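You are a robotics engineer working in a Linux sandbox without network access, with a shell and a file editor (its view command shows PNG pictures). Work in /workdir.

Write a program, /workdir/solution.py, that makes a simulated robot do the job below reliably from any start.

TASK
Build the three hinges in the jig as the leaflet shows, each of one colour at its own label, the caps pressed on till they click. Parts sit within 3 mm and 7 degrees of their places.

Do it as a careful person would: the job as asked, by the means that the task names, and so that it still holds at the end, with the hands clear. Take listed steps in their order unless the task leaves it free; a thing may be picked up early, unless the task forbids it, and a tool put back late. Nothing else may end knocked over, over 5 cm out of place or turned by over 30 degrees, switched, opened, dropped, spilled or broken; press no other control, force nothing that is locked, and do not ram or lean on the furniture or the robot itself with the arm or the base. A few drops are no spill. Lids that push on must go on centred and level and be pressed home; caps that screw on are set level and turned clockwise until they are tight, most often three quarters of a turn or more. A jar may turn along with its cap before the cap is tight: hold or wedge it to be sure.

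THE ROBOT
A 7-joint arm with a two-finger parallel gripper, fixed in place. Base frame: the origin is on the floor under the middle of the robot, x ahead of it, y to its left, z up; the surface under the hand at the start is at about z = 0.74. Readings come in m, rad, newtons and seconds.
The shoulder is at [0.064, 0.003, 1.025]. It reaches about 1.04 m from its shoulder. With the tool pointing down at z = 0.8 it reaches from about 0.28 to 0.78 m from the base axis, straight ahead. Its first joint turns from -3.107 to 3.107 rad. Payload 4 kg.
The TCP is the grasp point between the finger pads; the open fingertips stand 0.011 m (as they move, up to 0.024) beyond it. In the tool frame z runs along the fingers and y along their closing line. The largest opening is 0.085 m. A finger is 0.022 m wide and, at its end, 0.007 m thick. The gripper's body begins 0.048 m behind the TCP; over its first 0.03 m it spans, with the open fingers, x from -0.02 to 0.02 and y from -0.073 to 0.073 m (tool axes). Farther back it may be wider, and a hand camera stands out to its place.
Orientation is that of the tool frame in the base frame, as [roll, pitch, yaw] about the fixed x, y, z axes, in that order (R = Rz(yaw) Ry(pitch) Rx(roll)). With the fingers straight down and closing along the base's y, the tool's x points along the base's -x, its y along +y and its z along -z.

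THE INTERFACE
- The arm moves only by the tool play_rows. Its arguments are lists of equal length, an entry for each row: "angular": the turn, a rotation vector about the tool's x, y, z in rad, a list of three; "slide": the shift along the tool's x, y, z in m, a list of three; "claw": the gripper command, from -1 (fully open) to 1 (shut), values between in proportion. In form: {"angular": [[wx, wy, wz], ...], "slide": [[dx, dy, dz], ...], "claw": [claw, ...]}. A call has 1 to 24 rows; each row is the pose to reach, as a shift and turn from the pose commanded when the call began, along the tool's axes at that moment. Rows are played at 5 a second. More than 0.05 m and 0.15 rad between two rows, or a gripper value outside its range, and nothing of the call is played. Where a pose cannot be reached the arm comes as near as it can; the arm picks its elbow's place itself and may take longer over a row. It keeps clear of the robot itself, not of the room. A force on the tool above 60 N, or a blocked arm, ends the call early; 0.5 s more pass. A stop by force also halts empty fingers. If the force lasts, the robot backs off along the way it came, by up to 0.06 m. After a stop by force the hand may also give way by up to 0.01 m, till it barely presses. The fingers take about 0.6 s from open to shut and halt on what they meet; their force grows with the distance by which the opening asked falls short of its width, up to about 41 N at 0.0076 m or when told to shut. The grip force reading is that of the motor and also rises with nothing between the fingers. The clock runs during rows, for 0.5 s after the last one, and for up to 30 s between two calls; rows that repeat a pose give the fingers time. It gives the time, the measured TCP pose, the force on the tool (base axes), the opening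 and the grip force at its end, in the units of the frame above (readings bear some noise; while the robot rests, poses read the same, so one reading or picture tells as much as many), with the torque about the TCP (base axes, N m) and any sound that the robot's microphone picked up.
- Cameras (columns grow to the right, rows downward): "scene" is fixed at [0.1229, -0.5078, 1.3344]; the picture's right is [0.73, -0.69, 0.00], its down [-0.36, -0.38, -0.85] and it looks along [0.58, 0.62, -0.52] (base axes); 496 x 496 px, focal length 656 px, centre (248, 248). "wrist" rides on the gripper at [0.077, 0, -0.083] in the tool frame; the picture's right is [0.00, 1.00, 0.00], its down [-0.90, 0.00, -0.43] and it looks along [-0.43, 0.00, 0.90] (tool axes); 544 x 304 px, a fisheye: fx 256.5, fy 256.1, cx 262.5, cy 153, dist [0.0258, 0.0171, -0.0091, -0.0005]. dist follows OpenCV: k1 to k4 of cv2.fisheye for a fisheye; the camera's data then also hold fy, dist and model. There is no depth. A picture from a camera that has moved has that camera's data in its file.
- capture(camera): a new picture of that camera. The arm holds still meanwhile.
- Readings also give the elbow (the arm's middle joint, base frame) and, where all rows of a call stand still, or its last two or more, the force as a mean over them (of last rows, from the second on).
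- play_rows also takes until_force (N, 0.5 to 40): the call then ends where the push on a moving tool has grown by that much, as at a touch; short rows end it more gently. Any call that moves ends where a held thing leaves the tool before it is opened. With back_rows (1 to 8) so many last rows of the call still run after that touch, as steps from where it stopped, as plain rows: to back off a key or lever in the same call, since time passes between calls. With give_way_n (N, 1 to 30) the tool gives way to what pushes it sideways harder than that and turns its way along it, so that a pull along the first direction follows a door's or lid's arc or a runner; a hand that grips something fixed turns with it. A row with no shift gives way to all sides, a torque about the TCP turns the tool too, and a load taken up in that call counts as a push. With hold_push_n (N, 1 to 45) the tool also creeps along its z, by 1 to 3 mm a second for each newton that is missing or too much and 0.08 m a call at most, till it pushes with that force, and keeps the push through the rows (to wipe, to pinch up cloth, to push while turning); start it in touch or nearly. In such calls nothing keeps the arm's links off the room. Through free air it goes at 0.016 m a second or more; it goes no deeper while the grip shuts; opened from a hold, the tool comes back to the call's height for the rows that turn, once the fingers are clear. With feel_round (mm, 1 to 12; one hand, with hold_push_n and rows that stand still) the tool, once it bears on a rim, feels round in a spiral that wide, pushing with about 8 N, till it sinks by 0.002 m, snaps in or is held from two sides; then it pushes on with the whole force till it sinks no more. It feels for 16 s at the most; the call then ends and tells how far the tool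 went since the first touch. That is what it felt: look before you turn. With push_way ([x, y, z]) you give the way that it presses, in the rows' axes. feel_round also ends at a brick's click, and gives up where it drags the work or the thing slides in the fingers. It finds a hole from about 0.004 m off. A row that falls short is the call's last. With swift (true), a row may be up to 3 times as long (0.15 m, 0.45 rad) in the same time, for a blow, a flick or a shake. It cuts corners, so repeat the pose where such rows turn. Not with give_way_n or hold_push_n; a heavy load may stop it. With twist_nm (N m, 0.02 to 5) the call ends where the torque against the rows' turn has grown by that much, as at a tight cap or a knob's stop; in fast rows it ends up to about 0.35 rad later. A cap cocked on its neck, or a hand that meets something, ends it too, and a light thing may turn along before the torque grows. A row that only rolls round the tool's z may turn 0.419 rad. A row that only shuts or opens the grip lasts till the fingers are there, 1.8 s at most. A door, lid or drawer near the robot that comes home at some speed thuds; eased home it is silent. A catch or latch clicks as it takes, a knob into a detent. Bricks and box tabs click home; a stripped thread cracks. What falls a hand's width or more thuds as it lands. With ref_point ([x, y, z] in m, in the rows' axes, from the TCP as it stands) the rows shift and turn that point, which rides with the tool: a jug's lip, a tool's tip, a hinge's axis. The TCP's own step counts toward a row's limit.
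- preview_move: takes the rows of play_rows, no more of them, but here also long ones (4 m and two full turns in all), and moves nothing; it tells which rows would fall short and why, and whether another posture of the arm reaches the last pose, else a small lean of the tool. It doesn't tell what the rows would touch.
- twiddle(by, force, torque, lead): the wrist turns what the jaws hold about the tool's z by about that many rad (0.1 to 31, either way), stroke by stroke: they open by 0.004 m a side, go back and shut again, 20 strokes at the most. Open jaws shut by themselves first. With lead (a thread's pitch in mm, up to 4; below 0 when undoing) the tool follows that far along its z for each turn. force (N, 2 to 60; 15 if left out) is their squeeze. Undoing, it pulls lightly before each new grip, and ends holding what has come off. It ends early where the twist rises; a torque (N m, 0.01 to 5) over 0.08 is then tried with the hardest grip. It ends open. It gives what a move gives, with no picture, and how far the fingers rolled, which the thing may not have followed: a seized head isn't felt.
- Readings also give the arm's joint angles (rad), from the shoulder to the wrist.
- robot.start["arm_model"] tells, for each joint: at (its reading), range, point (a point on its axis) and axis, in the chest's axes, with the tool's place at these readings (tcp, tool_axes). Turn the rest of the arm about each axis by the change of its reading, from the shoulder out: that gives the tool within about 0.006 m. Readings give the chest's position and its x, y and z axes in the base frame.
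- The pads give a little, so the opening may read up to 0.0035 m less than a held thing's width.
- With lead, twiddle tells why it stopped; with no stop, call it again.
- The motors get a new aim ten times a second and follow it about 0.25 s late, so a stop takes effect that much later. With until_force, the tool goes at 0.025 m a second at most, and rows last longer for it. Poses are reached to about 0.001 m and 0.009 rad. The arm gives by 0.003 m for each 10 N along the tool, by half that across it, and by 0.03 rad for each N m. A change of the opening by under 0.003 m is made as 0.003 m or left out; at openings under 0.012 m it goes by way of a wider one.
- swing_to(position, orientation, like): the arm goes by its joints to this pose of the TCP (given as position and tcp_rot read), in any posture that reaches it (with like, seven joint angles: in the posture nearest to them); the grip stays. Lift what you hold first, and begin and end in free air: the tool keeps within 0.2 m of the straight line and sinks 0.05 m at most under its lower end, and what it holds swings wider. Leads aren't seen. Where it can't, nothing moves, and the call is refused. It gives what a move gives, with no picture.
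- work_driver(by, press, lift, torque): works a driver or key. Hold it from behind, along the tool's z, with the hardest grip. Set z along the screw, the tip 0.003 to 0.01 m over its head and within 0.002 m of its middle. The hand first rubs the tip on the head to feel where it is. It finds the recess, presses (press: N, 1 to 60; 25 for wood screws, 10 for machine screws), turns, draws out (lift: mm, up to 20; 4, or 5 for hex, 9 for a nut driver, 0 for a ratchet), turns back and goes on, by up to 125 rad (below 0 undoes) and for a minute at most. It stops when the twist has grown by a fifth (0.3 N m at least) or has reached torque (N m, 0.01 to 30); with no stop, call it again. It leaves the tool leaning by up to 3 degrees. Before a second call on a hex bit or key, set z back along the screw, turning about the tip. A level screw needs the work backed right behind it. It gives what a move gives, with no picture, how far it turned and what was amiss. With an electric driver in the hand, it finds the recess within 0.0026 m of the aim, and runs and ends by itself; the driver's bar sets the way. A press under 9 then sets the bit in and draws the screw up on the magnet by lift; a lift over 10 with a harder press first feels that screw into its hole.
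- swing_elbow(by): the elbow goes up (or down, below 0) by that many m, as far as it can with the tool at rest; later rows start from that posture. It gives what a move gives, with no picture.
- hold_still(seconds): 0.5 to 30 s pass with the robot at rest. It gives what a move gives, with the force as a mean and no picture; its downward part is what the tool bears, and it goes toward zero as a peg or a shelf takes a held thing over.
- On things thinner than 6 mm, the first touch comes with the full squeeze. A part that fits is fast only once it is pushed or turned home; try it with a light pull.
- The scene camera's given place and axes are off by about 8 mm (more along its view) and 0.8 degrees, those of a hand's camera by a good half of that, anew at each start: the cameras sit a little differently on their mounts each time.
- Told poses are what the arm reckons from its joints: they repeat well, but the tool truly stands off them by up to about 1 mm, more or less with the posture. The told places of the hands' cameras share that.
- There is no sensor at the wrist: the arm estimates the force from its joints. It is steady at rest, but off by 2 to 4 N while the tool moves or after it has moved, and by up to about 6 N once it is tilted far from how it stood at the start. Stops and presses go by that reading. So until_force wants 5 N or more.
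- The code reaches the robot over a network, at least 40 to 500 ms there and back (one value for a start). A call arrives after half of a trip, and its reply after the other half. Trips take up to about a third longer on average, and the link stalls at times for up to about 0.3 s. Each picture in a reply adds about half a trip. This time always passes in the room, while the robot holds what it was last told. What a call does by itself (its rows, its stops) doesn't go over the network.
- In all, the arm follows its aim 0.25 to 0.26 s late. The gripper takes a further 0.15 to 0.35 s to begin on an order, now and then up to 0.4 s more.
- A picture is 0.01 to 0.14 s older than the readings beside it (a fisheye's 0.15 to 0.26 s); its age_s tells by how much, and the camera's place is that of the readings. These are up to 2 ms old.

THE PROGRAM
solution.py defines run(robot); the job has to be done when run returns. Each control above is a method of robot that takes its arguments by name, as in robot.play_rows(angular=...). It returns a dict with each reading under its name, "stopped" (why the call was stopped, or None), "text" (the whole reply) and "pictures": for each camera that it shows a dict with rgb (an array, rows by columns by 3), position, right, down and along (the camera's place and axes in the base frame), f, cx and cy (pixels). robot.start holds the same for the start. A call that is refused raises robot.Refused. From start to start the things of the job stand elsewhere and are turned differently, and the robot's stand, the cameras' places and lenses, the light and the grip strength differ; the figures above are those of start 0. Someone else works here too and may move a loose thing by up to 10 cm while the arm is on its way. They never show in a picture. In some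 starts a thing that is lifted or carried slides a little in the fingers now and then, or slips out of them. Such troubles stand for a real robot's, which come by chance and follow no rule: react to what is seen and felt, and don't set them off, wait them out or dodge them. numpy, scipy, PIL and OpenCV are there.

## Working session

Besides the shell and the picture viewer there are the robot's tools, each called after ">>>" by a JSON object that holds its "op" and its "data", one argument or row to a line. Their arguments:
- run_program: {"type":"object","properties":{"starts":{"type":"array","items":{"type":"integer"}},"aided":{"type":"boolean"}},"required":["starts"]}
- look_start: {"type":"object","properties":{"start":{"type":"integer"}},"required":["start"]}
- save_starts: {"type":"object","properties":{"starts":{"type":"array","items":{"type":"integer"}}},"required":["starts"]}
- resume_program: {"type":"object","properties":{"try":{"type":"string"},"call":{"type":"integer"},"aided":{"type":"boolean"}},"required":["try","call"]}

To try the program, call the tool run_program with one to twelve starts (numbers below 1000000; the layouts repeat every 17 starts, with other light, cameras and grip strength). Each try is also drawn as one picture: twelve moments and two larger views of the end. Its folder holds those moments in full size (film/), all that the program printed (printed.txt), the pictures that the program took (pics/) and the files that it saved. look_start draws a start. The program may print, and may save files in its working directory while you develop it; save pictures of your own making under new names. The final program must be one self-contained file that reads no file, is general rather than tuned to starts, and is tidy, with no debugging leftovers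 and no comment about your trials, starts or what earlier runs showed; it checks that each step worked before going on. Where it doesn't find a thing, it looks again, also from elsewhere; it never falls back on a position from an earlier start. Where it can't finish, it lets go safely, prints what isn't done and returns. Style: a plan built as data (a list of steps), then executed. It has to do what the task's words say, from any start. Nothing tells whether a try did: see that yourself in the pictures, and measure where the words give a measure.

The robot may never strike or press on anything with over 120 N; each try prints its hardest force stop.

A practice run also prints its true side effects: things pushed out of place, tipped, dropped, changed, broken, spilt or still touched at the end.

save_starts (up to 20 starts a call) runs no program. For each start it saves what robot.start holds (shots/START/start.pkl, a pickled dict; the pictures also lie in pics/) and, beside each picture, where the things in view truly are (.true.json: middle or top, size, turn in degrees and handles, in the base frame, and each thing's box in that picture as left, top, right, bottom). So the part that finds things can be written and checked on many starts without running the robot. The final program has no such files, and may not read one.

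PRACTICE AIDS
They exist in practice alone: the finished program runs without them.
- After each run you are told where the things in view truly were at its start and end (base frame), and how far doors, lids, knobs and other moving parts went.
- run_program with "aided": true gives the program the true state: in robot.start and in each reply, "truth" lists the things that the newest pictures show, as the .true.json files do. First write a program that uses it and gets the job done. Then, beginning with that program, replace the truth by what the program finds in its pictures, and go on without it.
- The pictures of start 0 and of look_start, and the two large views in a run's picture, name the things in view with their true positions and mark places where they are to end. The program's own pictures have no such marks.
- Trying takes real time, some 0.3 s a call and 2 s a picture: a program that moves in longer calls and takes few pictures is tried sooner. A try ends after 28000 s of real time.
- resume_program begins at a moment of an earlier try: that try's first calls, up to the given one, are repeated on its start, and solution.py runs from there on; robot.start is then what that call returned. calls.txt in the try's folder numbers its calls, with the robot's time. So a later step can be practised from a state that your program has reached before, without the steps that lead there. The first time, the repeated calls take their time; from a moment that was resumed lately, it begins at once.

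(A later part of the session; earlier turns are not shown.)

View /workdir/tmp/a.png

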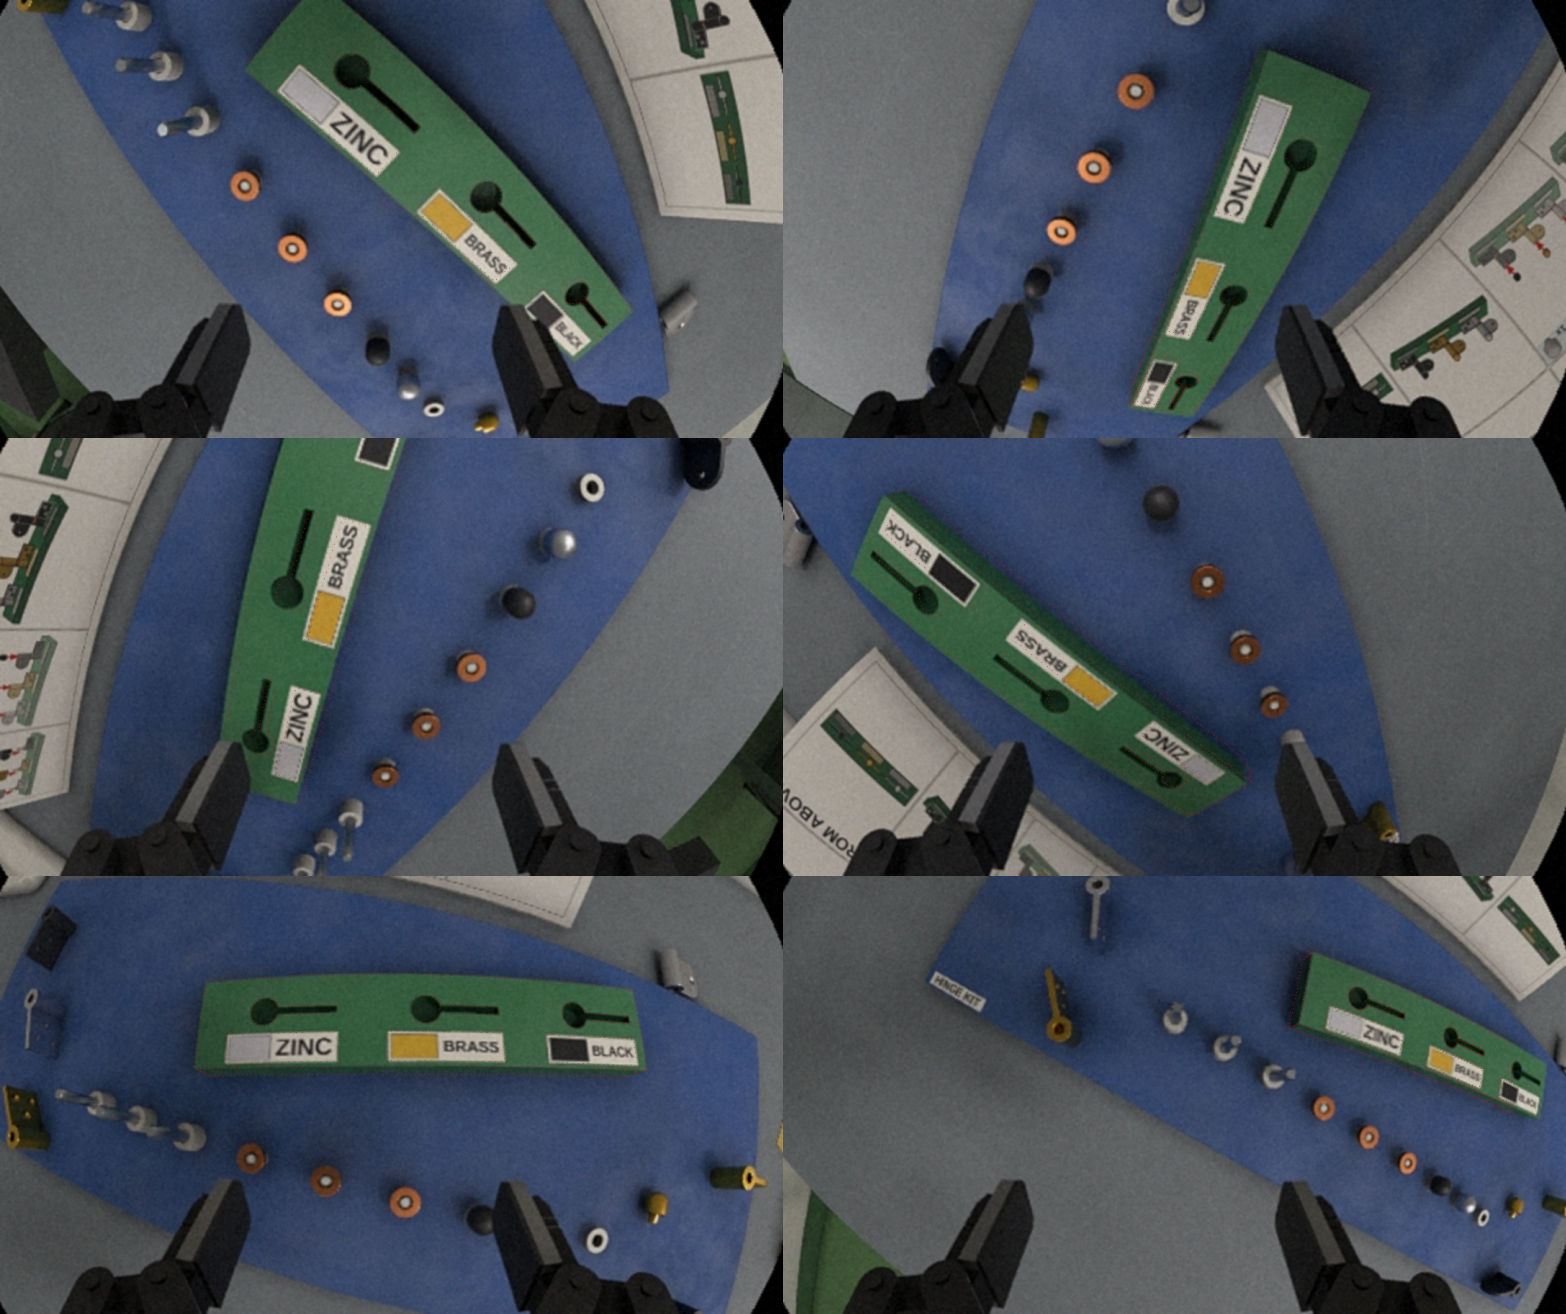

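```bash
cd /workdir && ls && wc -l src/*.py && cat src/a_geometry.py src/b_*.py 2>/dev/null
```

```text
dev
pics
runs
shots
solution.py
src
start0
tmp
  301 src/a_geometry.py
  155 src/c_arm.py
  333 src/d_vision.py
  266 src/e_bench.py
  222 src/f_planner.py
  360 src/g_job.py
 1637 total
"""Builds three hinges in their jig, in the order of the leaflet.

The parts are found by fitting edge models to pictures of the wrist camera.
Lengths are in millimetres and angles in radians; a pose is a 4 x 4 matrix, in
the base frame unless it is said otherwise.
"""
import contextlib
import copy
import functools
import itertools
import math
from collections import namedtuple

import cv2
import numpy as np
from numpy.linalg import inv, norm
from scipy import ndimage
from scipy.spatial import KDTree
from scipy.spatial.transform import Rotation

PI = math.pi
UP = np.array([0.0, 0.0, 1.0])


class Trouble(Exception):
    """An action did not work; the step may be tried again."""


# ---------------------------------------------------------------- poses

def pose(rotation=np.eye(3), place=(0, 0, 0)):
    matrix = np.eye(4)
    matrix[:3, :3] = rotation
    matrix[:3, 3] = place
    return matrix


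def shift(x=0.0, y=0.0, z=0.0):
    return pose(place=(x, y, z))


def turn(axis, angle):
    i, j = {'x': (1, 2), 'y': (2, 0), 'z': (0, 1)}[axis]
    matrix = np.eye(4)
    matrix[i, i] = matrix[j, j] = math.cos(angle)
    matrix[j, i], matrix[i, j] = math.sin(angle), -math.sin(angle)
    return matrix


def twist(step):
    """The pose of a shift and a rotation vector."""
    return pose(Rotation.from_rotvec(step[3:]).as_matrix(), step[:3])


def untwist(matrix):
    return np.r_[matrix[:3, 3], Rotation.from_matrix(matrix[:3, :3]).as_rotvec()]


def moved(matrix, points):
    return np.asarray(points, float) @ matrix[:3, :3].T + matrix[:3, 3]


def unit(vectors):
    return vectors / (norm(vectors, axis=-1, keepdims=True) + 1e-12)


def angle_between(a, b):
    return math.acos(np.clip(unit(a) @ unit(b), -1, 1))


def bearing(vector):
    return math.atan2(vector[1], vector[0])


def facing(way):
    """A turn that takes the z axis along the way."""
    return turn('z', bearing(way)) @ turn('y', angle_between(way, UP))


def spread(low, high, spacing):
    return np.linspace(low, high, max(2, math.ceil((high - low) / spacing) + 1))


def lattice(xs, ys, zs):
    return np.stack(np.meshgrid(xs, ys, zs, indexing='ij'), -1).reshape(-1, 3).astype(float)


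# ---------------------------------------------------------------- shapes
# An edge is an array with a row (point, direction) for each sample of it.

def line(start, end, spacing=1.5):
    start, end = np.array(start, float), np.array(end, float)
    count = max(1, round(norm(end - start) / spacing))
    points = start + np.outer((np.arange(count) + 0.5) / count, end - start)
    return np.c_[points, np.tile(unit(end - start), (count, 1))]


def ring(radius, frame=np.eye(4), spacing=1.5):
    angles = np.linspace(0, 2 * PI, round(2 * PI * radius / spacing), endpoint=False)
    cos, sin, zero = np.cos(angles), np.sin(angles), 0 * angles
    return moved_edge(frame, np.c_[radius * cos, radius * sin, zero, -sin, cos, zero])


def outline(xs, ys, z, spacing):
    corners = [(xs[i], ys[j], z) for i, j in ((0, 0), (1, 0), (1, 1), (0, 1))]
    return np.vstack([line(corners[i - 1], corners[i], spacing) for i in range(4)])


def moved_edge(frame, edge):
    return np.c_[moved(frame, edge[:, :3]), edge[:, 3:] @ frame[:3, :3].T]


def slab_span(starts, ways, low, high):
    """Where rays enter and leave the space between two parallel planes."""
    ways = np.where(abs(ways) < 1e-9, 1e-9, ways)
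    a, b = (low - starts) / ways, (high - starts) / ways
    return np.minimum(a, b), np.maximum(a, b)


def round_span(starts, ways, radius):
    """Where rays enter and leave a circle or a ball about the origin."""
    a, b = (ways ** 2).sum(1) + 1e-12, (starts * ways).sum(1)
    root = np.sqrt(np.maximum(b * b - a * ((starts ** 2).sum(1) - radius ** 2), 0))
    return (-b - root) / a, (-b + root) / a


class Box:
    def __init__(self, xs, ys, zs):
        self.low, self.high = np.sort(np.array([xs, ys, zs], float)).T

    def distance(self, points):
        excess = np.maximum(self.low - points, points - self.high)
        return norm(np.maximum(excess, 0), axis=1) + np.minimum(excess.max(1), 0)

    def span(self, starts, ways, swell):
        enter, leave = slab_span(starts, ways, self.low - swell, self.high + swell)
        return enter.max(1), leave.min(1)

    def corners(self):
        return lattice(*zip(self.low, self.high))

    def edges(self, eye, spacing):
        pairs = itertools.combinations(self.corners(), 2)
        return np.vstack([line(a, b, spacing) for a, b in pairs if (a != b).sum() == 1])

    def skin(self, spacing):
        points = lattice(*[spread(a, b, spacing) for a, b in zip(self.low, self.high)])
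        return points[self.distance(points) > -0.01]


class Rod:
    """A cylinder along the z axis of its frame."""

    def __init__(self, radius, low, high, frame=np.eye(4)):
        self.radius, self.low, self.high = radius, low, high
        self.frame, self.inverse = frame, inv(frame)

    def distance(self, points):
        x, y, z = moved(self.inverse, points).T
        return np.maximum(np.hypot(x, y) - self.radius, np.maximum(self.low - z, z - self.high))

    def span(self, starts, ways, swell):
        starts, ways = moved(self.inverse, starts), ways @ self.frame[:3, :3]
        side = round_span(starts[:, :2], ways[:, :2], self.radius + swell)
        ends = slab_span(starts[:, 2], ways[:, 2], self.low - swell, self.high + swell)
        return np.maximum(side[0], ends[0]), np.minimum(side[1], ends[1])

    def edges(self, eye, spacing):
        eye = moved(self.inverse, eye)
        edges = [ring(self.radius, shift(z=z), spacing) for z in (self.low, self.high)]
        if norm(eye[:2]) > self.radius:
            for sign in (-1, 1):
                angle = bearing(eye) + sign * math.acos(self.radius / norm(eye[:2]))
                x, y = self.radius * math.cos(angle), self.radius * math.sin(angle)
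                edges.append(line((x, y, self.low), (x, y, self.high), spacing))
        return moved_edge(self.frame, np.vstack(edges))

    def skin(self, spacing):
        rings = [ring(self.radius, shift(z=z), spacing) for z in spread(self.low, self.high, spacing)]
        return moved(self.frame, np.vstack(rings)[:, :3])


class Ball:
    def __init__(self, radius, height):
        self.radius, self.centre = radius, height * UP

    def distance(self, points):
        return norm(points - self.centre, axis=1) - self.radius

    def span(self, starts, ways, swell):
        return round_span(starts - self.centre, ways, self.radius + swell)

    def edges(self, eye, spacing):
        sight = eye - self.centre
        lift = self.radius ** 2 / norm(sight)
        frame = shift(*self.centre) @ facing(sight) @ shift(z=lift)
        return ring(math.sqrt(self.radius ** 2 - lift ** 2), frame, spacing)

    def skin(self, spacing):
        return self.centre + self.radius * unit(Box(*[(-1, 1)] * 3).skin(spacing / self.radius))


class Shape:
    """Solids, and marks on their faces such as the mouths of holes."""

    def __init__(self, solids, marks=(), spacing=1.5):
        self.solids, self.marks, self.spacing = list(solids), list(marks), spacing
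        self.skin = np.vstack([solid.skin(2.5 * spacing) for solid in solids])
        low, high = self.skin.min(0), self.skin.max(0)
        self.bounds, self.middle = Box(*zip(low, high)), (low + high) / 2
        self.radius = norm(high - low) / 2

    def __add__(self, other):
        return Shape(self.solids + other.solids, self.marks + other.marks)

    def distance(self, points):
        return np.min([solid.distance(points) for solid in self.solids], 0)

    def hides(self, points, eye, swell=-0.06):
        """Which of the points the shape hides from the eye."""
        ways = unit(eye - points)
        hidden = np.zeros(len(points), bool)
        for solid in self.solids:
            enter, leave = solid.span(points, ways, swell)
            hidden |= leave > np.maximum(enter, 0) + 0.2
        return hidden

    def edges(self, eye):
        """The edges that the eye can see."""
        edges = list(self.marks)
        for solid in self.solids:
            edge = solid.edges(eye, self.spacing)
            for other in self.solids:
                if other is not solid:
                    edge = edge[other.distance(edge[:, :3]) > 0.03]
            edges.append(edge)
        edges = np.vstack(edges)
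        return edges[~self.hides(edges[:, :3], eye)]


def leaf_marks(half, holes):
    """Screw holes, countersunk on one face, and the seams of plate and knuckle."""
    marks = [line((8.55, y, 0), (8.55, y, LEAF_HEIGHT)) for y in (-half, half)]
    for (x, z), (y, radius) in itertools.product(holes, ((half, 2.2), (-half, 4.0))):
        marks.append(ring(radius, shift(x, y, z) @ turn('x', PI / 2)))
    return marks


def jig_marks():
    """The keyhole pockets and their labels."""
    marks = []
    for pocket in POCKETS:
        keyhole = np.vstack([ring(9.25, shift(z=POCKET_DEPTH), 2.5), outline((0, 46), (-2.65, 2.65), POCKET_DEPTH, 2.5)])
        in_slot = (keyhole[:, 0] > 0) & (abs(keyhole[:, 1]) < 2.6) & (keyhole[:, 0] < 10)
        keyhole = keyhole[~in_slot & (norm(keyhole[:, :2], axis=1) > 9.2)]
        label = outline((-23.3, 47), (-33, -14.7), POCKET_DEPTH, 4)
        marks += [moved_edge(pocket, keyhole), moved_edge(pocket, label)]
    return marks


# A part's frame has its origin in the middle of the lower end, z along the
# hinge's axis and x along a leaf's plate.
KNUCKLE, LEAF_HEIGHT, BORE = 8.8, 36.0, 4.1
TABLE_HEIGHT, BOARD_THICKNESS, JIG_HEIGHT, POCKET_DEPTH = 740.0, 10.0, 22.0, 12.0
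POCKETS = [shift(x, 6, JIG_HEIGHT - POCKET_DEPTH) for x in (-105, -5, 95)]
SHAPES = {
    'square leaf': Shape(
        [Rod(KNUCKLE, 0, LEAF_HEIGHT), Box((0, 44.8), (-2.25, 2.25), (0, LEAF_HEIGHT))],
        [ring(BORE, shift(z=LEAF_HEIGHT))] + leaf_marks(2.25, [(20, 18), (34, 9), (34, 27)])),
    'round leaf': Shape(
        [Rod(KNUCKLE, 0, LEAF_HEIGHT), Box((0, 21.7), (-2.1, 2.1), (0, LEAF_HEIGHT)),
         Rod(18, -2.1, 2.1, shift(21.7, 0, 18) @ turn('x', PI / 2))],
        [ring(BORE), ring(BORE, shift(z=LEAF_HEIGHT))] + leaf_marks(2.1, [(29, 18)])),
    'pin': Shape([Rod(3.9, 1, 52), Rod(2.9, 0, 53)]),
    'washer': Shape([Rod(KNUCKLE, 0, 5)], [ring(4.45), ring(4.45, shift(z=5))]),
    'cap': Shape([Rod(4, 0, 6.7), Rod(8.75, 6.7, 14.3), Ball(8.75, 14.3)]),
    'pin holder': Shape([Rod(8.5, -1, 15)], [ring(4.3, shift(z=15))]),
    'washer holder': Shape([Rod(6, -9, 0), Rod(3.2, 0, 7)]),
    'cap holder': Shape([Rod(8.5, -1, 6.6)], [ring(4.3, shift(z=6.6))]),
    'jig': Shape([Box((-150, 150), (-30, 30), (0, JIG_HEIGHT))], jig_marks(), 3),
    'leaflet': Shape([Box((-201, 201), (0, 4), (0, 295))], spacing=5),
}
IN_HOLDER = {kind: SHAPES[kind] + SHAPES[kind + ' holder'] for kind in ('pin', 'washer', 'cap')}

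# The ways in which parts rest: the pose on a floor at z = 0, the height of the
# outline that shows from above, and in how many directions it is looked for.
Rest = namedtuple('Rest', 'kind pose level turns holder')
ON_ITS_SIDE = turn('x', PI / 2)
RESTS = [
    Rest('square leaf', shift(), 36, 48, False),
    Rest('round leaf', shift(), 36, 48, False),
    Rest('square leaf', shift(z=KNUCKLE) @ turn('y', 0.147) @ ON_ITS_SIDE, 7, 48, False),
    Rest('round leaf', shift(z=KNUCKLE) @ turn('y', 0.169) @ ON_ITS_SIDE, 7, 48, False),
    Rest('pin', shift(z=1), 16, 1, True),
    Rest('pin', shift(z=3.9) @ ON_ITS_SIDE, 4, 48, False),
    Rest('washer', shift(z=9), 14, 1, True),
    Rest('washer', shift(), 5, 1, False),
    Rest('cap', shift(z=1), 15, 1, True),
    Rest('cap', shift(z=9.75) @ turn('x', 0.07) @ ON_ITS_SIDE, 8, 24, False),
    Rest('cap holder', shift(z=1), 8, 1, False),
]
```

```bash
cd /workdir && cat src/c_arm.py src/d_vision.py
```

```text
# ---------------------------------------------------------------- the arm

WIDEST = 85.0
TOUCH = 9.0     # newtons at which a guarded move ends
CAMERA = shift(77, 0, -83.3) @ turn('z', PI / 2) @ turn('x', -0.4446)
HAND_BODY = [
    Box((-20, 20), (-73, 73), (-78, -48)),      # knuckles of the fingers
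    Box((-38, 38), (-42, 42), (-140, -78)),     # motor
    Box((38, 96), (-18, 18), (-120, -78)),      # camera
    Box((-60, -38), (-25, 25), (-140, -90)),    # socket
    Box((38, 82), (-46, 46), (-175, -135)),     # vision module
    Box((-46, 46), (-46, 46), (-355, -140)),    # wrist
]
LOWEST_JOINTS = np.array([-2.9, -0.6, -1, 0.36, -2.2, 0.3, -2.8])
HIGHEST_JOINTS = np.array([2.9, 2.0, 1, 2.4, 2.2, 1.95, 2.8])


def fingertip(opening):
    """How far the fingertips stand beyond the TCP."""
    return math.sqrt(57.5 ** 2 - (opening / 2 - 5.7) ** 2) - 33


def fingers(opening):
    """The two pads and then the links behind them, in the tool's frame."""
    tip, inner = fingertip(opening), opening / 2
    sections = ((11, 7.5, tip - 37.5, tip), (13.5, 17, tip - 40, tip - 21), (19.5, 31, -48, tip - 37))
    return [Box((-half, half), (side * inner, side * min(inner + thickness, 73)), (back, front))
            for half, thickness, back, front in sections for side in (-1, 1)]


def pointing(heading, pitch):
    """Fingers down, the camera towards the heading, then pitched that way too."""
    return turn('z', heading) @ turn('y', -pitch) @ turn('x', PI)


class Arm:
    """Moves the tool, and knows what it reaches with the elbow up."""

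    def __init__(self, robot):
        self.robot, self.claw, self.clicks = robot, -1.0, 0
        model = robot.start['arm_model']
        chest = pose(np.array(robot.start['chest axes']).T, 1e3 * np.array(robot.start['chest position']))
        joints = moved(chest, 1e3 * np.array(model['point'] + [model['tcp']]))
        self.shoulder = np.r_[joints[0, :2], joints[1, 2]]
        self.links = [norm(joints[i + 2] - joints[i]) for i in (1, 3, 5)]
        self.note(robot.start, np.eye(4))

    def note(self, reply, aim):
        """Keeps the readings, and the commanded pose as far as they bear it out."""
        self.reply = reply
        self.clicks += 'snap' in reply.get('text', '')
        self.at = pose(Rotation.from_euler('xyz', reply['tcp_rot']).as_matrix(), 1e3 * np.array(reply['position']))
        self.opening = 1e3 * reply['gripper_width']
        self.force = np.array(reply.get('mean force', reply['force']), float)
        error = untwist(inv(aim) @ self.at)
        self.aim = pose((aim if norm(error[3:]) < 0.016 else self.at)[:3, :3],
                        (aim if norm(error[:3]) < 1.8 else self.at)[:3, 3])

    def joints(self, tool, slack=0.0):
        """The joint angles for a pose of the tool, or None if it is out of reach."""
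        upper, fore, hand = self.links
        wrist = tool[:3, 3] - hand * tool[:3, 2] - self.shoulder
        cosine = (wrist @ wrist - upper ** 2 - fore ** 2) / (2 * upper * fore)
        elbow = math.acos(min(max(cosine, -1), 1))
        lean = angle_between(wrist, UP) - math.atan2(fore * math.sin(elbow), upper + fore * math.cos(elbow))
        rest = (turn('z', bearing(wrist)) @ turn('y', lean + elbow)).T @ tool
        angles = np.array([bearing(wrist), lean, 0, elbow, -bearing(rest[:3, 2]),
                           angle_between(rest[:3, 2], UP), math.atan2(rest[2, 1], rest[2, 0])])
        inside = (angles > LOWEST_JOINTS - slack) & (angles < HIGHEST_JOINTS + slack)
        return angles if inside.all() else None

    def tool_at(self, q):
        upper, fore, hand = [shift(z=length) for length in self.links]
        return (shift(*self.shoulder) @ turn('z', q[0]) @ turn('y', q[1]) @ upper @ turn('z', -q[2])
                @ turn('y', q[3]) @ fore @ turn('z', -q[4]) @ turn('y', q[5]) @ hand @ turn('z', PI - q[6]))

    def strain(self, tool):
        """A cost that grows as the joints near their limits."""
        angles = self.joints(tool)
        if angles is None:
            return math.inf
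        room = np.minimum(angles - LOWEST_JOINTS, HIGHEST_JOINTS - angles)
        return (np.maximum(1 - room / 0.35, 0) ** 2).sum() + 0.15 * angles[4] ** 2 + 0.02 * angles[6] ** 2

    def play(self, poses, **options):
        """Plays the poses as rows, and tells whether the tool went all the way."""
        for first in range(0, len(poses), 24):
            batch = poses[first:first + 24]
            steps = np.array([untwist(inv(self.aim) @ row) for row in batch])
            reply = self.robot.play_rows(slide=(steps[:, :3] / 1e3).tolist(), angular=steps[:, 3:].tolist(),
                                         claw=[self.claw] * len(batch), **options)
            self.note(reply, batch[-1])
            if self.reply['stopped'] or 'out of reach' in self.reply['text']:
                return False
        return True

    def follow(self, path, stride, **options):
        """Plays rows along a path, which is a function from 0..1 to poses."""
        marks = np.linspace(0, 1, 41)
        poses = [path(t) for t in marks]
        steps = np.array([untwist(inv(a) @ b) for a, b in zip(poses, poses[1:])])
        sizes = np.maximum(norm(steps[:, :3], axis=1) / stride, norm(steps[:, 3:], axis=1) / 0.115)
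        rows = np.r_[0, np.cumsum(sizes + 1e-9)]
        stops = np.interp(np.linspace(0, rows[-1], math.ceil(rows[-1]) + 1)[1:], rows, marks)
        return self.play([path(t) for t in stops] + [poses[-1]], **options)

    def slide(self, goal, stride=20.0, **options):
        """Goes to the goal in a straight line."""
        start = self.aim
        way = untwist(inv(start) @ goal)
        return self.follow(lambda t: start @ twist(t * way), stride, **options)

    def steer(self, goal, tip, heights):
        """Comes down over the goal by stages, and keeps the tip, a point of the tool, in line by the readings."""
        if not self.slide(shift(z=heights[0]) @ goal @ inv(self.at) @ self.aim, 10):
            return False
        for height in heights[1:]:
            error = moved(goal, tip) + height * UP - moved(self.at, tip)
            if not self.slide(shift(*error) @ self.aim, 3, until_force=TOUCH):
                return False
        return True

    def rise(self, height):
        return self.slide(shift(z=height) @ self.aim, 10)

    def rest(self):
        return self.play([self.aim] * 2)

    def press_till_click(self):
        """Pushes down harder and harder, holding the hand in line as the arm bends, and eases off again."""
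        start, unloaded, clicks, sent = self.at, self.force[2], self.clicks, np.eye(4)
        while self.clicks == clicks and self.force[2] - unloaded < 45 and norm(sent[:3, 3]) < 70:
            error = untwist(inv(self.at) @ shift(z=self.at[2, 3] - start[2, 3]) @ start)
            step = twist(0.6 * error - np.r_[2.5 * self.at[2, :3], 0, 0, 0])
            if not self.play([self.aim @ step] * 2):
                return
            sent = sent @ step
        self.slide(self.aim @ inv(sent), 5)

    def swing(self, goal):
        """Goes to the goal by the joints, which also brings the elbow up."""
        reply = self.robot.swing_to(position=(goal[:3, 3] / 1e3).tolist(), like=self.joints(goal, 1).tolist(),
                                    orientation=Rotation.from_matrix(goal[:3, :3]).as_euler('xyz').tolist())
        self.note(reply, goal)

    def lift_elbow(self):
        """The arm lets its elbow wander, which costs it reach."""
        if abs(self.reply['joint angles'][2]) > 0.5:
            self.note(self.robot.swing_elbow(by=0.4), self.aim)

    def grip(self, opening):
        self.claw = float(np.clip(1 - 2 * opening / WIDEST, -1, 1))
        self.play([self.aim] * 5)


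# ---------------------------------------------------------------- pictures

FAINT = 4.0     # grey levels per pixel of an edge that is only just told from grain


def sample(image, pixels, mode=cv2.INTER_LINEAR):
    """The image's values at an array of (column, row) places."""
    places = pixels.astype(np.float32).reshape(len(pixels), -1, 2)
    return cv2.remap(image, places, None, mode).reshape(*pixels.shape[:-1], -1)


def edge_field(image):
    """The direction across the edges, doubled, with a length near 1 on clear ones."""
    across, down = (cv2.Sobel(image, cv2.CV_32F, *order, scale=1 / 8) for order in ((1, 0), (0, 1)))
    aa, dd, ad = (across ** 2).sum(2), (down ** 2).sum(2), (across * down).sum(2)
    around = 0.5 * (aa + dd + cv2.GaussianBlur(aa + dd, (0, 0), 1.5))
    return np.dstack([aa - dd, 2 * ad]) / (around + FAINT ** 2)[..., None]


def doubled(normals):
    x, y = normals.T
    return np.c_[x * x - y * y, 2 * x * y]


class Thing:
    """Something on the bench. A part in its holder is seen together with it."""

    def __init__(self, kind, where, holder=False, shape=None):
        self.kind, self.pose, self.holder, self.own_shape = kind, where, holder, shape or SHAPES[kind]
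        self.paint, self.hinge, self.placed, self.trusted = None, None, False, False

    @property
    def shape(self):
        return IN_HOLDER[self.kind] if self.holder else self.own_shape

    @property
    def middle(self):
        return moved(self.pose, self.shape.middle)

    def bare_holder(self):
        return Thing(self.kind + ' holder', self.pose)

    def points(self):
        return moved(self.pose, self.shape.skin)

    def distance(self, points):
        return self.shape.distance(moved(inv(self.pose), points))

    def hides(self, points, eye, swell=-0.06):
        inverse = inv(self.pose)
        return self.shape.hides(moved(inverse, points), moved(inverse, eye), swell)


class View:
    """A picture, with the places of the camera and the hand that go with it."""

    def __init__(self, picture, mount=np.eye(4), opening=None, doubt=1.0):
        self.picture, self.doubt = picture, doubt
        self.image = cv2.GaussianBlur(picture['rgb'].astype(np.float32), (0, 0), 0.6)
        self.field = edge_field(self.image)
        axes = np.array([picture[name] for name in ('right', 'down', 'along')]).T
        told = pose(Rotation.from_matrix(axes).as_matrix(), 1e3 * np.array(picture['position']))
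        self.tool, self.camera = told @ inv(CAMERA), told @ mount
        self.hand = opening is not None and Thing('hand', self.tool, shape=Shape(fingers(opening), spacing=20))

    @property
    def eye(self):
        return self.camera[:3, 3]

    def pixels(self, points):
        lens = self.picture
        x, y, z = ((points - self.eye) @ self.camera[:3, :3]).T
        off_axis = np.hypot(x, y) + 1e-9
        angle = np.minimum(np.arctan2(off_axis, z), 1.3)
        spread_out = angle * np.polyval([*lens['dist'][::-1], 1], angle ** 2) if 'dist' in lens else np.tan(angle)
        scale = spread_out / off_axis
        return np.c_[lens['cx'] + lens['f'] * scale * x, lens['cy'] + lens.get('fy', lens['f']) * scale * y]

    def sees(self, points):
        pixels = self.pixels(points)
        seen = ((pixels > 4) & (pixels < np.array(self.image.shape[1::-1]) - 5)).all(1)
        if self.hand:
            seen &= unit(points - self.eye) @ self.camera[:3, 2] > 0.6
            seen[seen] = ~self.hand.hides(points[seen], self.eye, self.doubt)
        return seen

    def trace(self, thing, scenery):
        """The thing's visible edges: points, pixels, normals, and pixels across per mm of shift."""
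        edges = moved_edge(thing.pose, thing.shape.edges(moved(inv(thing.pose), self.eye)))
        edges = edges[self.sees(edges[:, :3])]
        sight = unit(thing.middle - self.eye)
        for other in scenery:
            aside = norm(np.cross(other.middle - self.eye, sight))
            if other is not thing and aside < other.shape.radius + thing.shape.radius:
                edges = edges[~other.hides(edges[:, :3], self.eye)]
        points = edges[:, :3]
        pixels = self.pixels(points)
        slopes = np.stack([self.pixels(points + 0.1 * axis) - pixels for axis in np.eye(3)], -1) / 0.1
        along = np.einsum('nij,nj->ni', slopes, edges[:, 3:])
        normals = unit(along)[:, ::-1] * (-1, 1)
        clear = norm(along, axis=1) > 0.25 * norm(slopes, axis=(1, 2))
        return points[clear], pixels[clear], normals[clear], np.einsum('ni,nij->nj', normals, slopes)[clear]

    def nearest_edges(self, pixels, normals, span):
        """How far along each normal the likeliest edge lies, and how clear it is (0..1)."""
        steps = np.arange(-span - 1, span + 1.01, 0.5)
        places = pixels[:, None] + normals[:, None] * steps[:, None]
        sideways = normals[:, None, ::-1] * (-1, 1)
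        profile = sum(sample(self.image, places + k * sideways, cv2.INTER_CUBIC) for k in (-0.8, 0, 0.8)) / 3
        slope = norm(profile[:, 2:] - profile[:, :-2], axis=2)
        before, here, after, steps = slope[:, :-2], slope[:, 1:-1], slope[:, 2:], steps[2:-2]
        appeal = ((here > before) & (here >= after)) * np.sqrt(here) * np.exp(-(steps / span) ** 2)
        best = np.arange(len(pixels)), appeal.argmax(1)
        before, here, after, found = before[best], here[best], after[best], appeal[best] > 0
        offsets = steps[best[1]] + found * 0.25 * (before - after) / np.minimum(before - 2 * here + after, -1e-6)
        return offsets, found * here ** 2 / (here ** 2 + (1.5 * FAINT) ** 2)

    def agreement(self, pixels, normals):
        """How well the picture shows edges with these normals at these pixels (-1..1)."""
        return np.clip((sample(self.field, pixels) * doubled(normals)).sum(-1), -1, 1)


# ---------------------------------------------------------------- fitting
# How far a fit may go: shifts along, then turns about, the axes of a frame.

RESTING = (6, 6, 0.01, 1e-4, 1e-4, 0.2)
LEVEL = (6, 6, 6, 1e-4, 1e-4, 0.2)
FREE = (6, 6, 6, 0.3, 0.3, 0.3)
MOUNT_PLAY = (5, 5, 5, 0.01, 0.01, 0.01)
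Evidence = namedtuple('Evidence', 'share weight')


def levers(points, slopes, frame):
    """Pixels across the edges for each shift and turn of the points in a frame."""
    return np.c_[slopes @ frame[:3, :3], np.cross(points - frame[:3, 3], slopes) @ frame[:3, :3]]


def fit(things, views, scenery, freedom, spans=(3, 2, 1.5, 1.5), frame=None, calibrate=False):
    """Moves the things, and when calibrating the camera on its mount, till the edges match.

    Returns the change of the mount.
    """
    frames = [shift(*thing.middle) if frame is None else frame for thing in things]
    starts, cameras = [thing.pose for thing in things], [view.camera for view in views]
    stiffness = np.r_[np.tile(freedom, len(things)), MOUNT_PLAY if calibrate else [1e-9] * 6] ** -2.0
    state = np.zeros(len(stiffness))
    for span in spans:
        system, pull = np.diag(stiffness), -stiffness * state
        for (i, thing), view in itertools.product(enumerate(things), views):
            points, pixels, normals, slopes = view.trace(thing, scenery)
            if len(points) < 8:
                continue
            offsets, clearness = view.nearest_edges(pixels, normals, span)
            weights = 3 * clearness / (1 + (offsets / (0.45 * span)) ** 2) ** 2
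            weights[points[:, 2] < thing.points()[:, 2].min() + 1] *= 0.2    # shadows blur the foot
            rows = np.c_[levers(points, slopes, frames[i]), -levers(points, slopes, view.camera)]
            index = np.r_[6 * i:6 * i + 6, -6:0]
            system[np.ix_(index, index)] += rows.T @ (rows * weights[:, None])
            pull[index] += rows.T @ (weights * offsets)
        state += np.linalg.solve(system, pull)
        for i, thing in enumerate(things):
            thing.pose = frames[i] @ twist(state[6 * i:6 * i + 6]) @ inv(frames[i]) @ starts[i]
        for view, camera in zip(views, cameras):
            view.camera = camera @ twist(state[-6:])
    return twist(state[-6:])


def align(thing, views, scenery, ranges, frame=None):
    """Tries a grid of shifts and turns, one range for each of the six, and keeps the best."""
    frame = shift(*thing.middle) if frame is None else frame
    steps = [np.linspace(-size, size, 2 * math.ceil(size / grain) + 1)
             for size, grain in zip(ranges, [0.9] * 3 + [0.045] * 3)]
    trials = np.array(list(itertools.product(*steps)))
    scores = -0.04 * ((trials / np.maximum(ranges, 1e-9)) ** 2).sum(1)
    for view in views:
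        points, pixels, normals, slopes = view.trace(thing, scenery)
        if len(points) >= 8:
            across = trials @ levers(points, slopes, frame).T
            scores += view.agreement(pixels + normals * across[..., None], normals).mean(1)
    thing.pose = frame @ twist(trials[scores.argmax()]) @ inv(frame) @ thing.pose


def evidence(thing, views, scenery):
    """The share of the thing's edges that the pictures bear out, and its weight in mm of edge."""
    marks = []
    for view in views:
        points, pixels, normals, _ = view.trace(thing, scenery)
        if len(points) >= 8:
            offsets, clearness = view.nearest_edges(pixels, normals, 1.5)
            marks.append(view.agreement(pixels, normals) * (clearness > 0) * np.exp(-(offsets / 1.1) ** 2))
    if not marks:
        return Evidence(0.0, 0.0)
    share = np.concatenate(marks).mean()
    return Evidence(share, (share - 0.22) * thing.shape.spacing * np.mean([len(m) for m in marks]))


class Blot:
    """What stands out around a place in a picture, mainly by its hue, which shadows and glints leave alone."""

    def __init__(self, view, place, others):
        self.eye, sight, xs = view.eye, place - view.eye, np.arange(-23, 23.1, 1.0)
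        points = moved(shift(*place + 0.2 * sight) @ facing(sight), lattice(xs, xs, [0]))
        points = points[view.sees(points)]
        for other in others:
            if norm(np.cross(other.middle - place, unit(sight))) < other.shape.radius + 35:
                points = points[~other.hides(points, view.eye, 1.5)]
        self.points = points
        if len(points):
            tints = np.log(sample(view.image, view.pixels(points)) + 12)
            tints -= 0.85 * tints.mean(1, keepdims=True)
            oddness = norm(tints - np.median(tints, 0), axis=1)
            self.oddness = np.minimum(oddness, np.percentile(oddness, 92))

    def match(self, thing):
        """The correlation of the blot with the thing's silhouette."""
        inside = thing.hides(self.points, self.eye, -0.5)
        return np.corrcoef(inside, self.oddness)[0, 1] if 50 < inside.sum() < len(inside) - 50 else 0.0


def blot_match(thing, blots):
    return np.mean([blot.match(thing) for blot in blots] or [0.0])


def fit_silhouette(thing, blots):
    """Turns and shifts a small thing on its floor till it covers the blots best."""
    def stepped(x, y, yaw):
        other, middle = copy.copy(thing), thing.middle
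        other.pose = shift(x, y) @ shift(*middle) @ turn('z', yaw) @ shift(*-middle) @ thing.pose
        return other

    rounds = [[(0, 0, yaw) for yaw in np.linspace(0, 2 * PI, 18, endpoint=False)]]
    rounds += [np.outer((0, -size, size), axis) for size in (2, 1.2, 1, 0.6, 0.4, 0.3, 0.2) for axis in np.diag([1, 1, 0.13])]
    for steps in rounds:
        thing.pose = max((stepped(*step) for step in steps), key=lambda other: blot_match(other, blots)).pose


def best_views(point, views, count):
    """The nearest views that show the point."""
    return sorted((view for view in views if view.sees(point[None])[0]), key=lambda view: norm(view.eye - point))[:count]


def paint(points, views, scenery=()):
    """The typical red, green and blue of the points."""
    colours = [np.zeros((1, 3))]
    for view in views:
        seen = points[view.sees(points)]
        for thing in scenery:
            seen = seen[~thing.hides(seen, view.eye)]
        if len(seen):
            colours.append(sample(view.image, view.pixels(seen)))
    return np.median(np.vstack(colours), 0) + 1


def colour_gap(a, b):
    """How unlike two colours are; the hue counts for more than the brightness."""
    ratio = np.log(a / b)
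    return ratio.mean() ** 2 + (ratio[0] - ratio[2]) ** 2


def upper_side(thing):
    """Points on the thing as it is seen from above, away from its outline."""
    radius = thing.shape.radius
    xs = np.arange(-radius, radius, 1.0)
    starts = thing.middle + lattice(xs, xs, [100])
    local, down = moved(inv(thing.pose), starts), np.tile(-thing.pose[2, :3], (len(starts), 1))
    spans = [solid.span(local, down, 0) for solid in thing.own_shape.solids]
    depth = np.min([np.where(leave > enter, enter, np.inf) for enter, leave in spans], 0)
    inside = ndimage.binary_erosion(np.isfinite(depth).reshape(len(xs), -1), iterations=2).ravel()
    return starts[inside] - np.outer(depth[inside], UP)


# ---------------------------------------------------------------- searching

class Chart:
    """The pictures redrawn from straight above, over a rectangle of the bench."""

    def __init__(self, views, frame, half_length, half_width, spacing=1.3):
        self.views, self.frame, self.spacing = views, pose(frame[:3, :3], frame[:3, 3] * (1, 1, 0)), spacing
        xs, ys = np.arange(-half_length, half_length, spacing), np.arange(-half_width, half_width, spacing)
        self.places = moved(self.frame, lattice(xs, ys, [0])).reshape(len(xs), len(ys), 3).swapaxes(0, 1)
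        self.fields = {}

    def blend(self, height, transform=np.asarray):
        """A mean of the pictures at this height that favours those from above, and where there is one."""
        coarse = cv2.resize(self.places, None, fx=1 / 6, fy=1 / 6, interpolation=cv2.INTER_AREA) + height * UP
        points, total, weights = coarse.reshape(-1, 3), 0, 1e-9
        for view in self.views:
            weight = view.sees(points) * np.maximum(unit(view.eye - points)[:, 2], 0) ** 12
            if weight.any():
                pixels = view.pixels(self.places.reshape(-1, 3) + height * UP).reshape(*self.places.shape[:2], 2)
                weight = cv2.resize(weight.reshape(coarse.shape[:2]), pixels.shape[1::-1])[..., None]
                total, weights = total + weight * transform(sample(view.image, pixels)), weights + weight
        return (total / weights).astype(np.float32), weights[..., 0] > 1e-7

    def largest(self, mask):
        """The places that make up the largest patch of the mask."""
        labels, _ = ndimage.label(ndimage.binary_closing(ndimage.binary_opening(mask, iterations=2), iterations=2))
        return self.places[(labels > 0) & (labels == np.bincount(labels[labels > 0], minlength=1).argmax())]

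    def rectangle(self, height, test):
        """The pose, length and width of the largest patch whose colours pass the test."""
        colours, seen = self.blend(height)
        places = self.largest(seen & test(*colours.transpose(2, 0, 1)))
        if not len(places):
            return shift(), 0, 0
        (x, y), (length, width), degrees = cv2.minAreaRect(places[:, :2].astype(np.float32))
        yaw = math.radians(degrees) + (PI / 2 if length < width else 0)
        return shift(x, y, height) @ turn('z', yaw), max(length, width), min(length, width)

    def matches(self, shape, rest, floor, level, turns):
        """Poses at which the shape's outline, level mm above the floor, shows, with their scores."""
        height = 4 * round((floor + level) / 4)
        if height not in self.fields:
            self.fields[height] = cv2.GaussianBlur(self.blend(height, edge_field)[0], (0, 0), 0.6)
        middle = moved(rest, shape.middle) * (1, 1, 0)
        rest = shift(*-middle) @ rest
        edges = moved_edge(rest, shape.edges(moved(inv(rest), 280 * UP)))
        edges = edges[(abs(edges[:, 2] - level) < 5.5) & (abs(edges[:, 5]) < 0.6)]
        reach = math.ceil(norm(edges[:, :2], axis=1).max() / self.spacing) + 1
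        field = cv2.copyMakeBorder(self.fields[height], *[reach] * 4, cv2.BORDER_CONSTANT)
        best, yaws = np.zeros((2, *self.places.shape[:2]))
        for yaw in np.linspace(0, 2 * PI, turns, endpoint=False):
            edge = moved_edge(turn('z', yaw), edges)
            columns, rows = np.round(edge[:, :2] / self.spacing).astype(int).T + reach
            template = np.zeros((2 * reach + 1, 2 * reach + 1, 2), np.float32)
            np.add.at(template, (rows, columns), -doubled(unit(edge[:, 3:5])) / len(edge))
            score = cv2.matchTemplate(field, template, cv2.TM_CCORR)
            yaws[score > best], best = yaw, np.maximum(score, best)
        peaks = (best == ndimage.maximum_filter(best, 11)) & (best > 0.2)
        return [(best[i, j], shift(*self.places[i, j] + floor * UP) @ pose(self.frame[:3, :3]) @ turn('z', yaws[i, j]) @ rest)
                for i, j in np.argwhere(peaks)]
```

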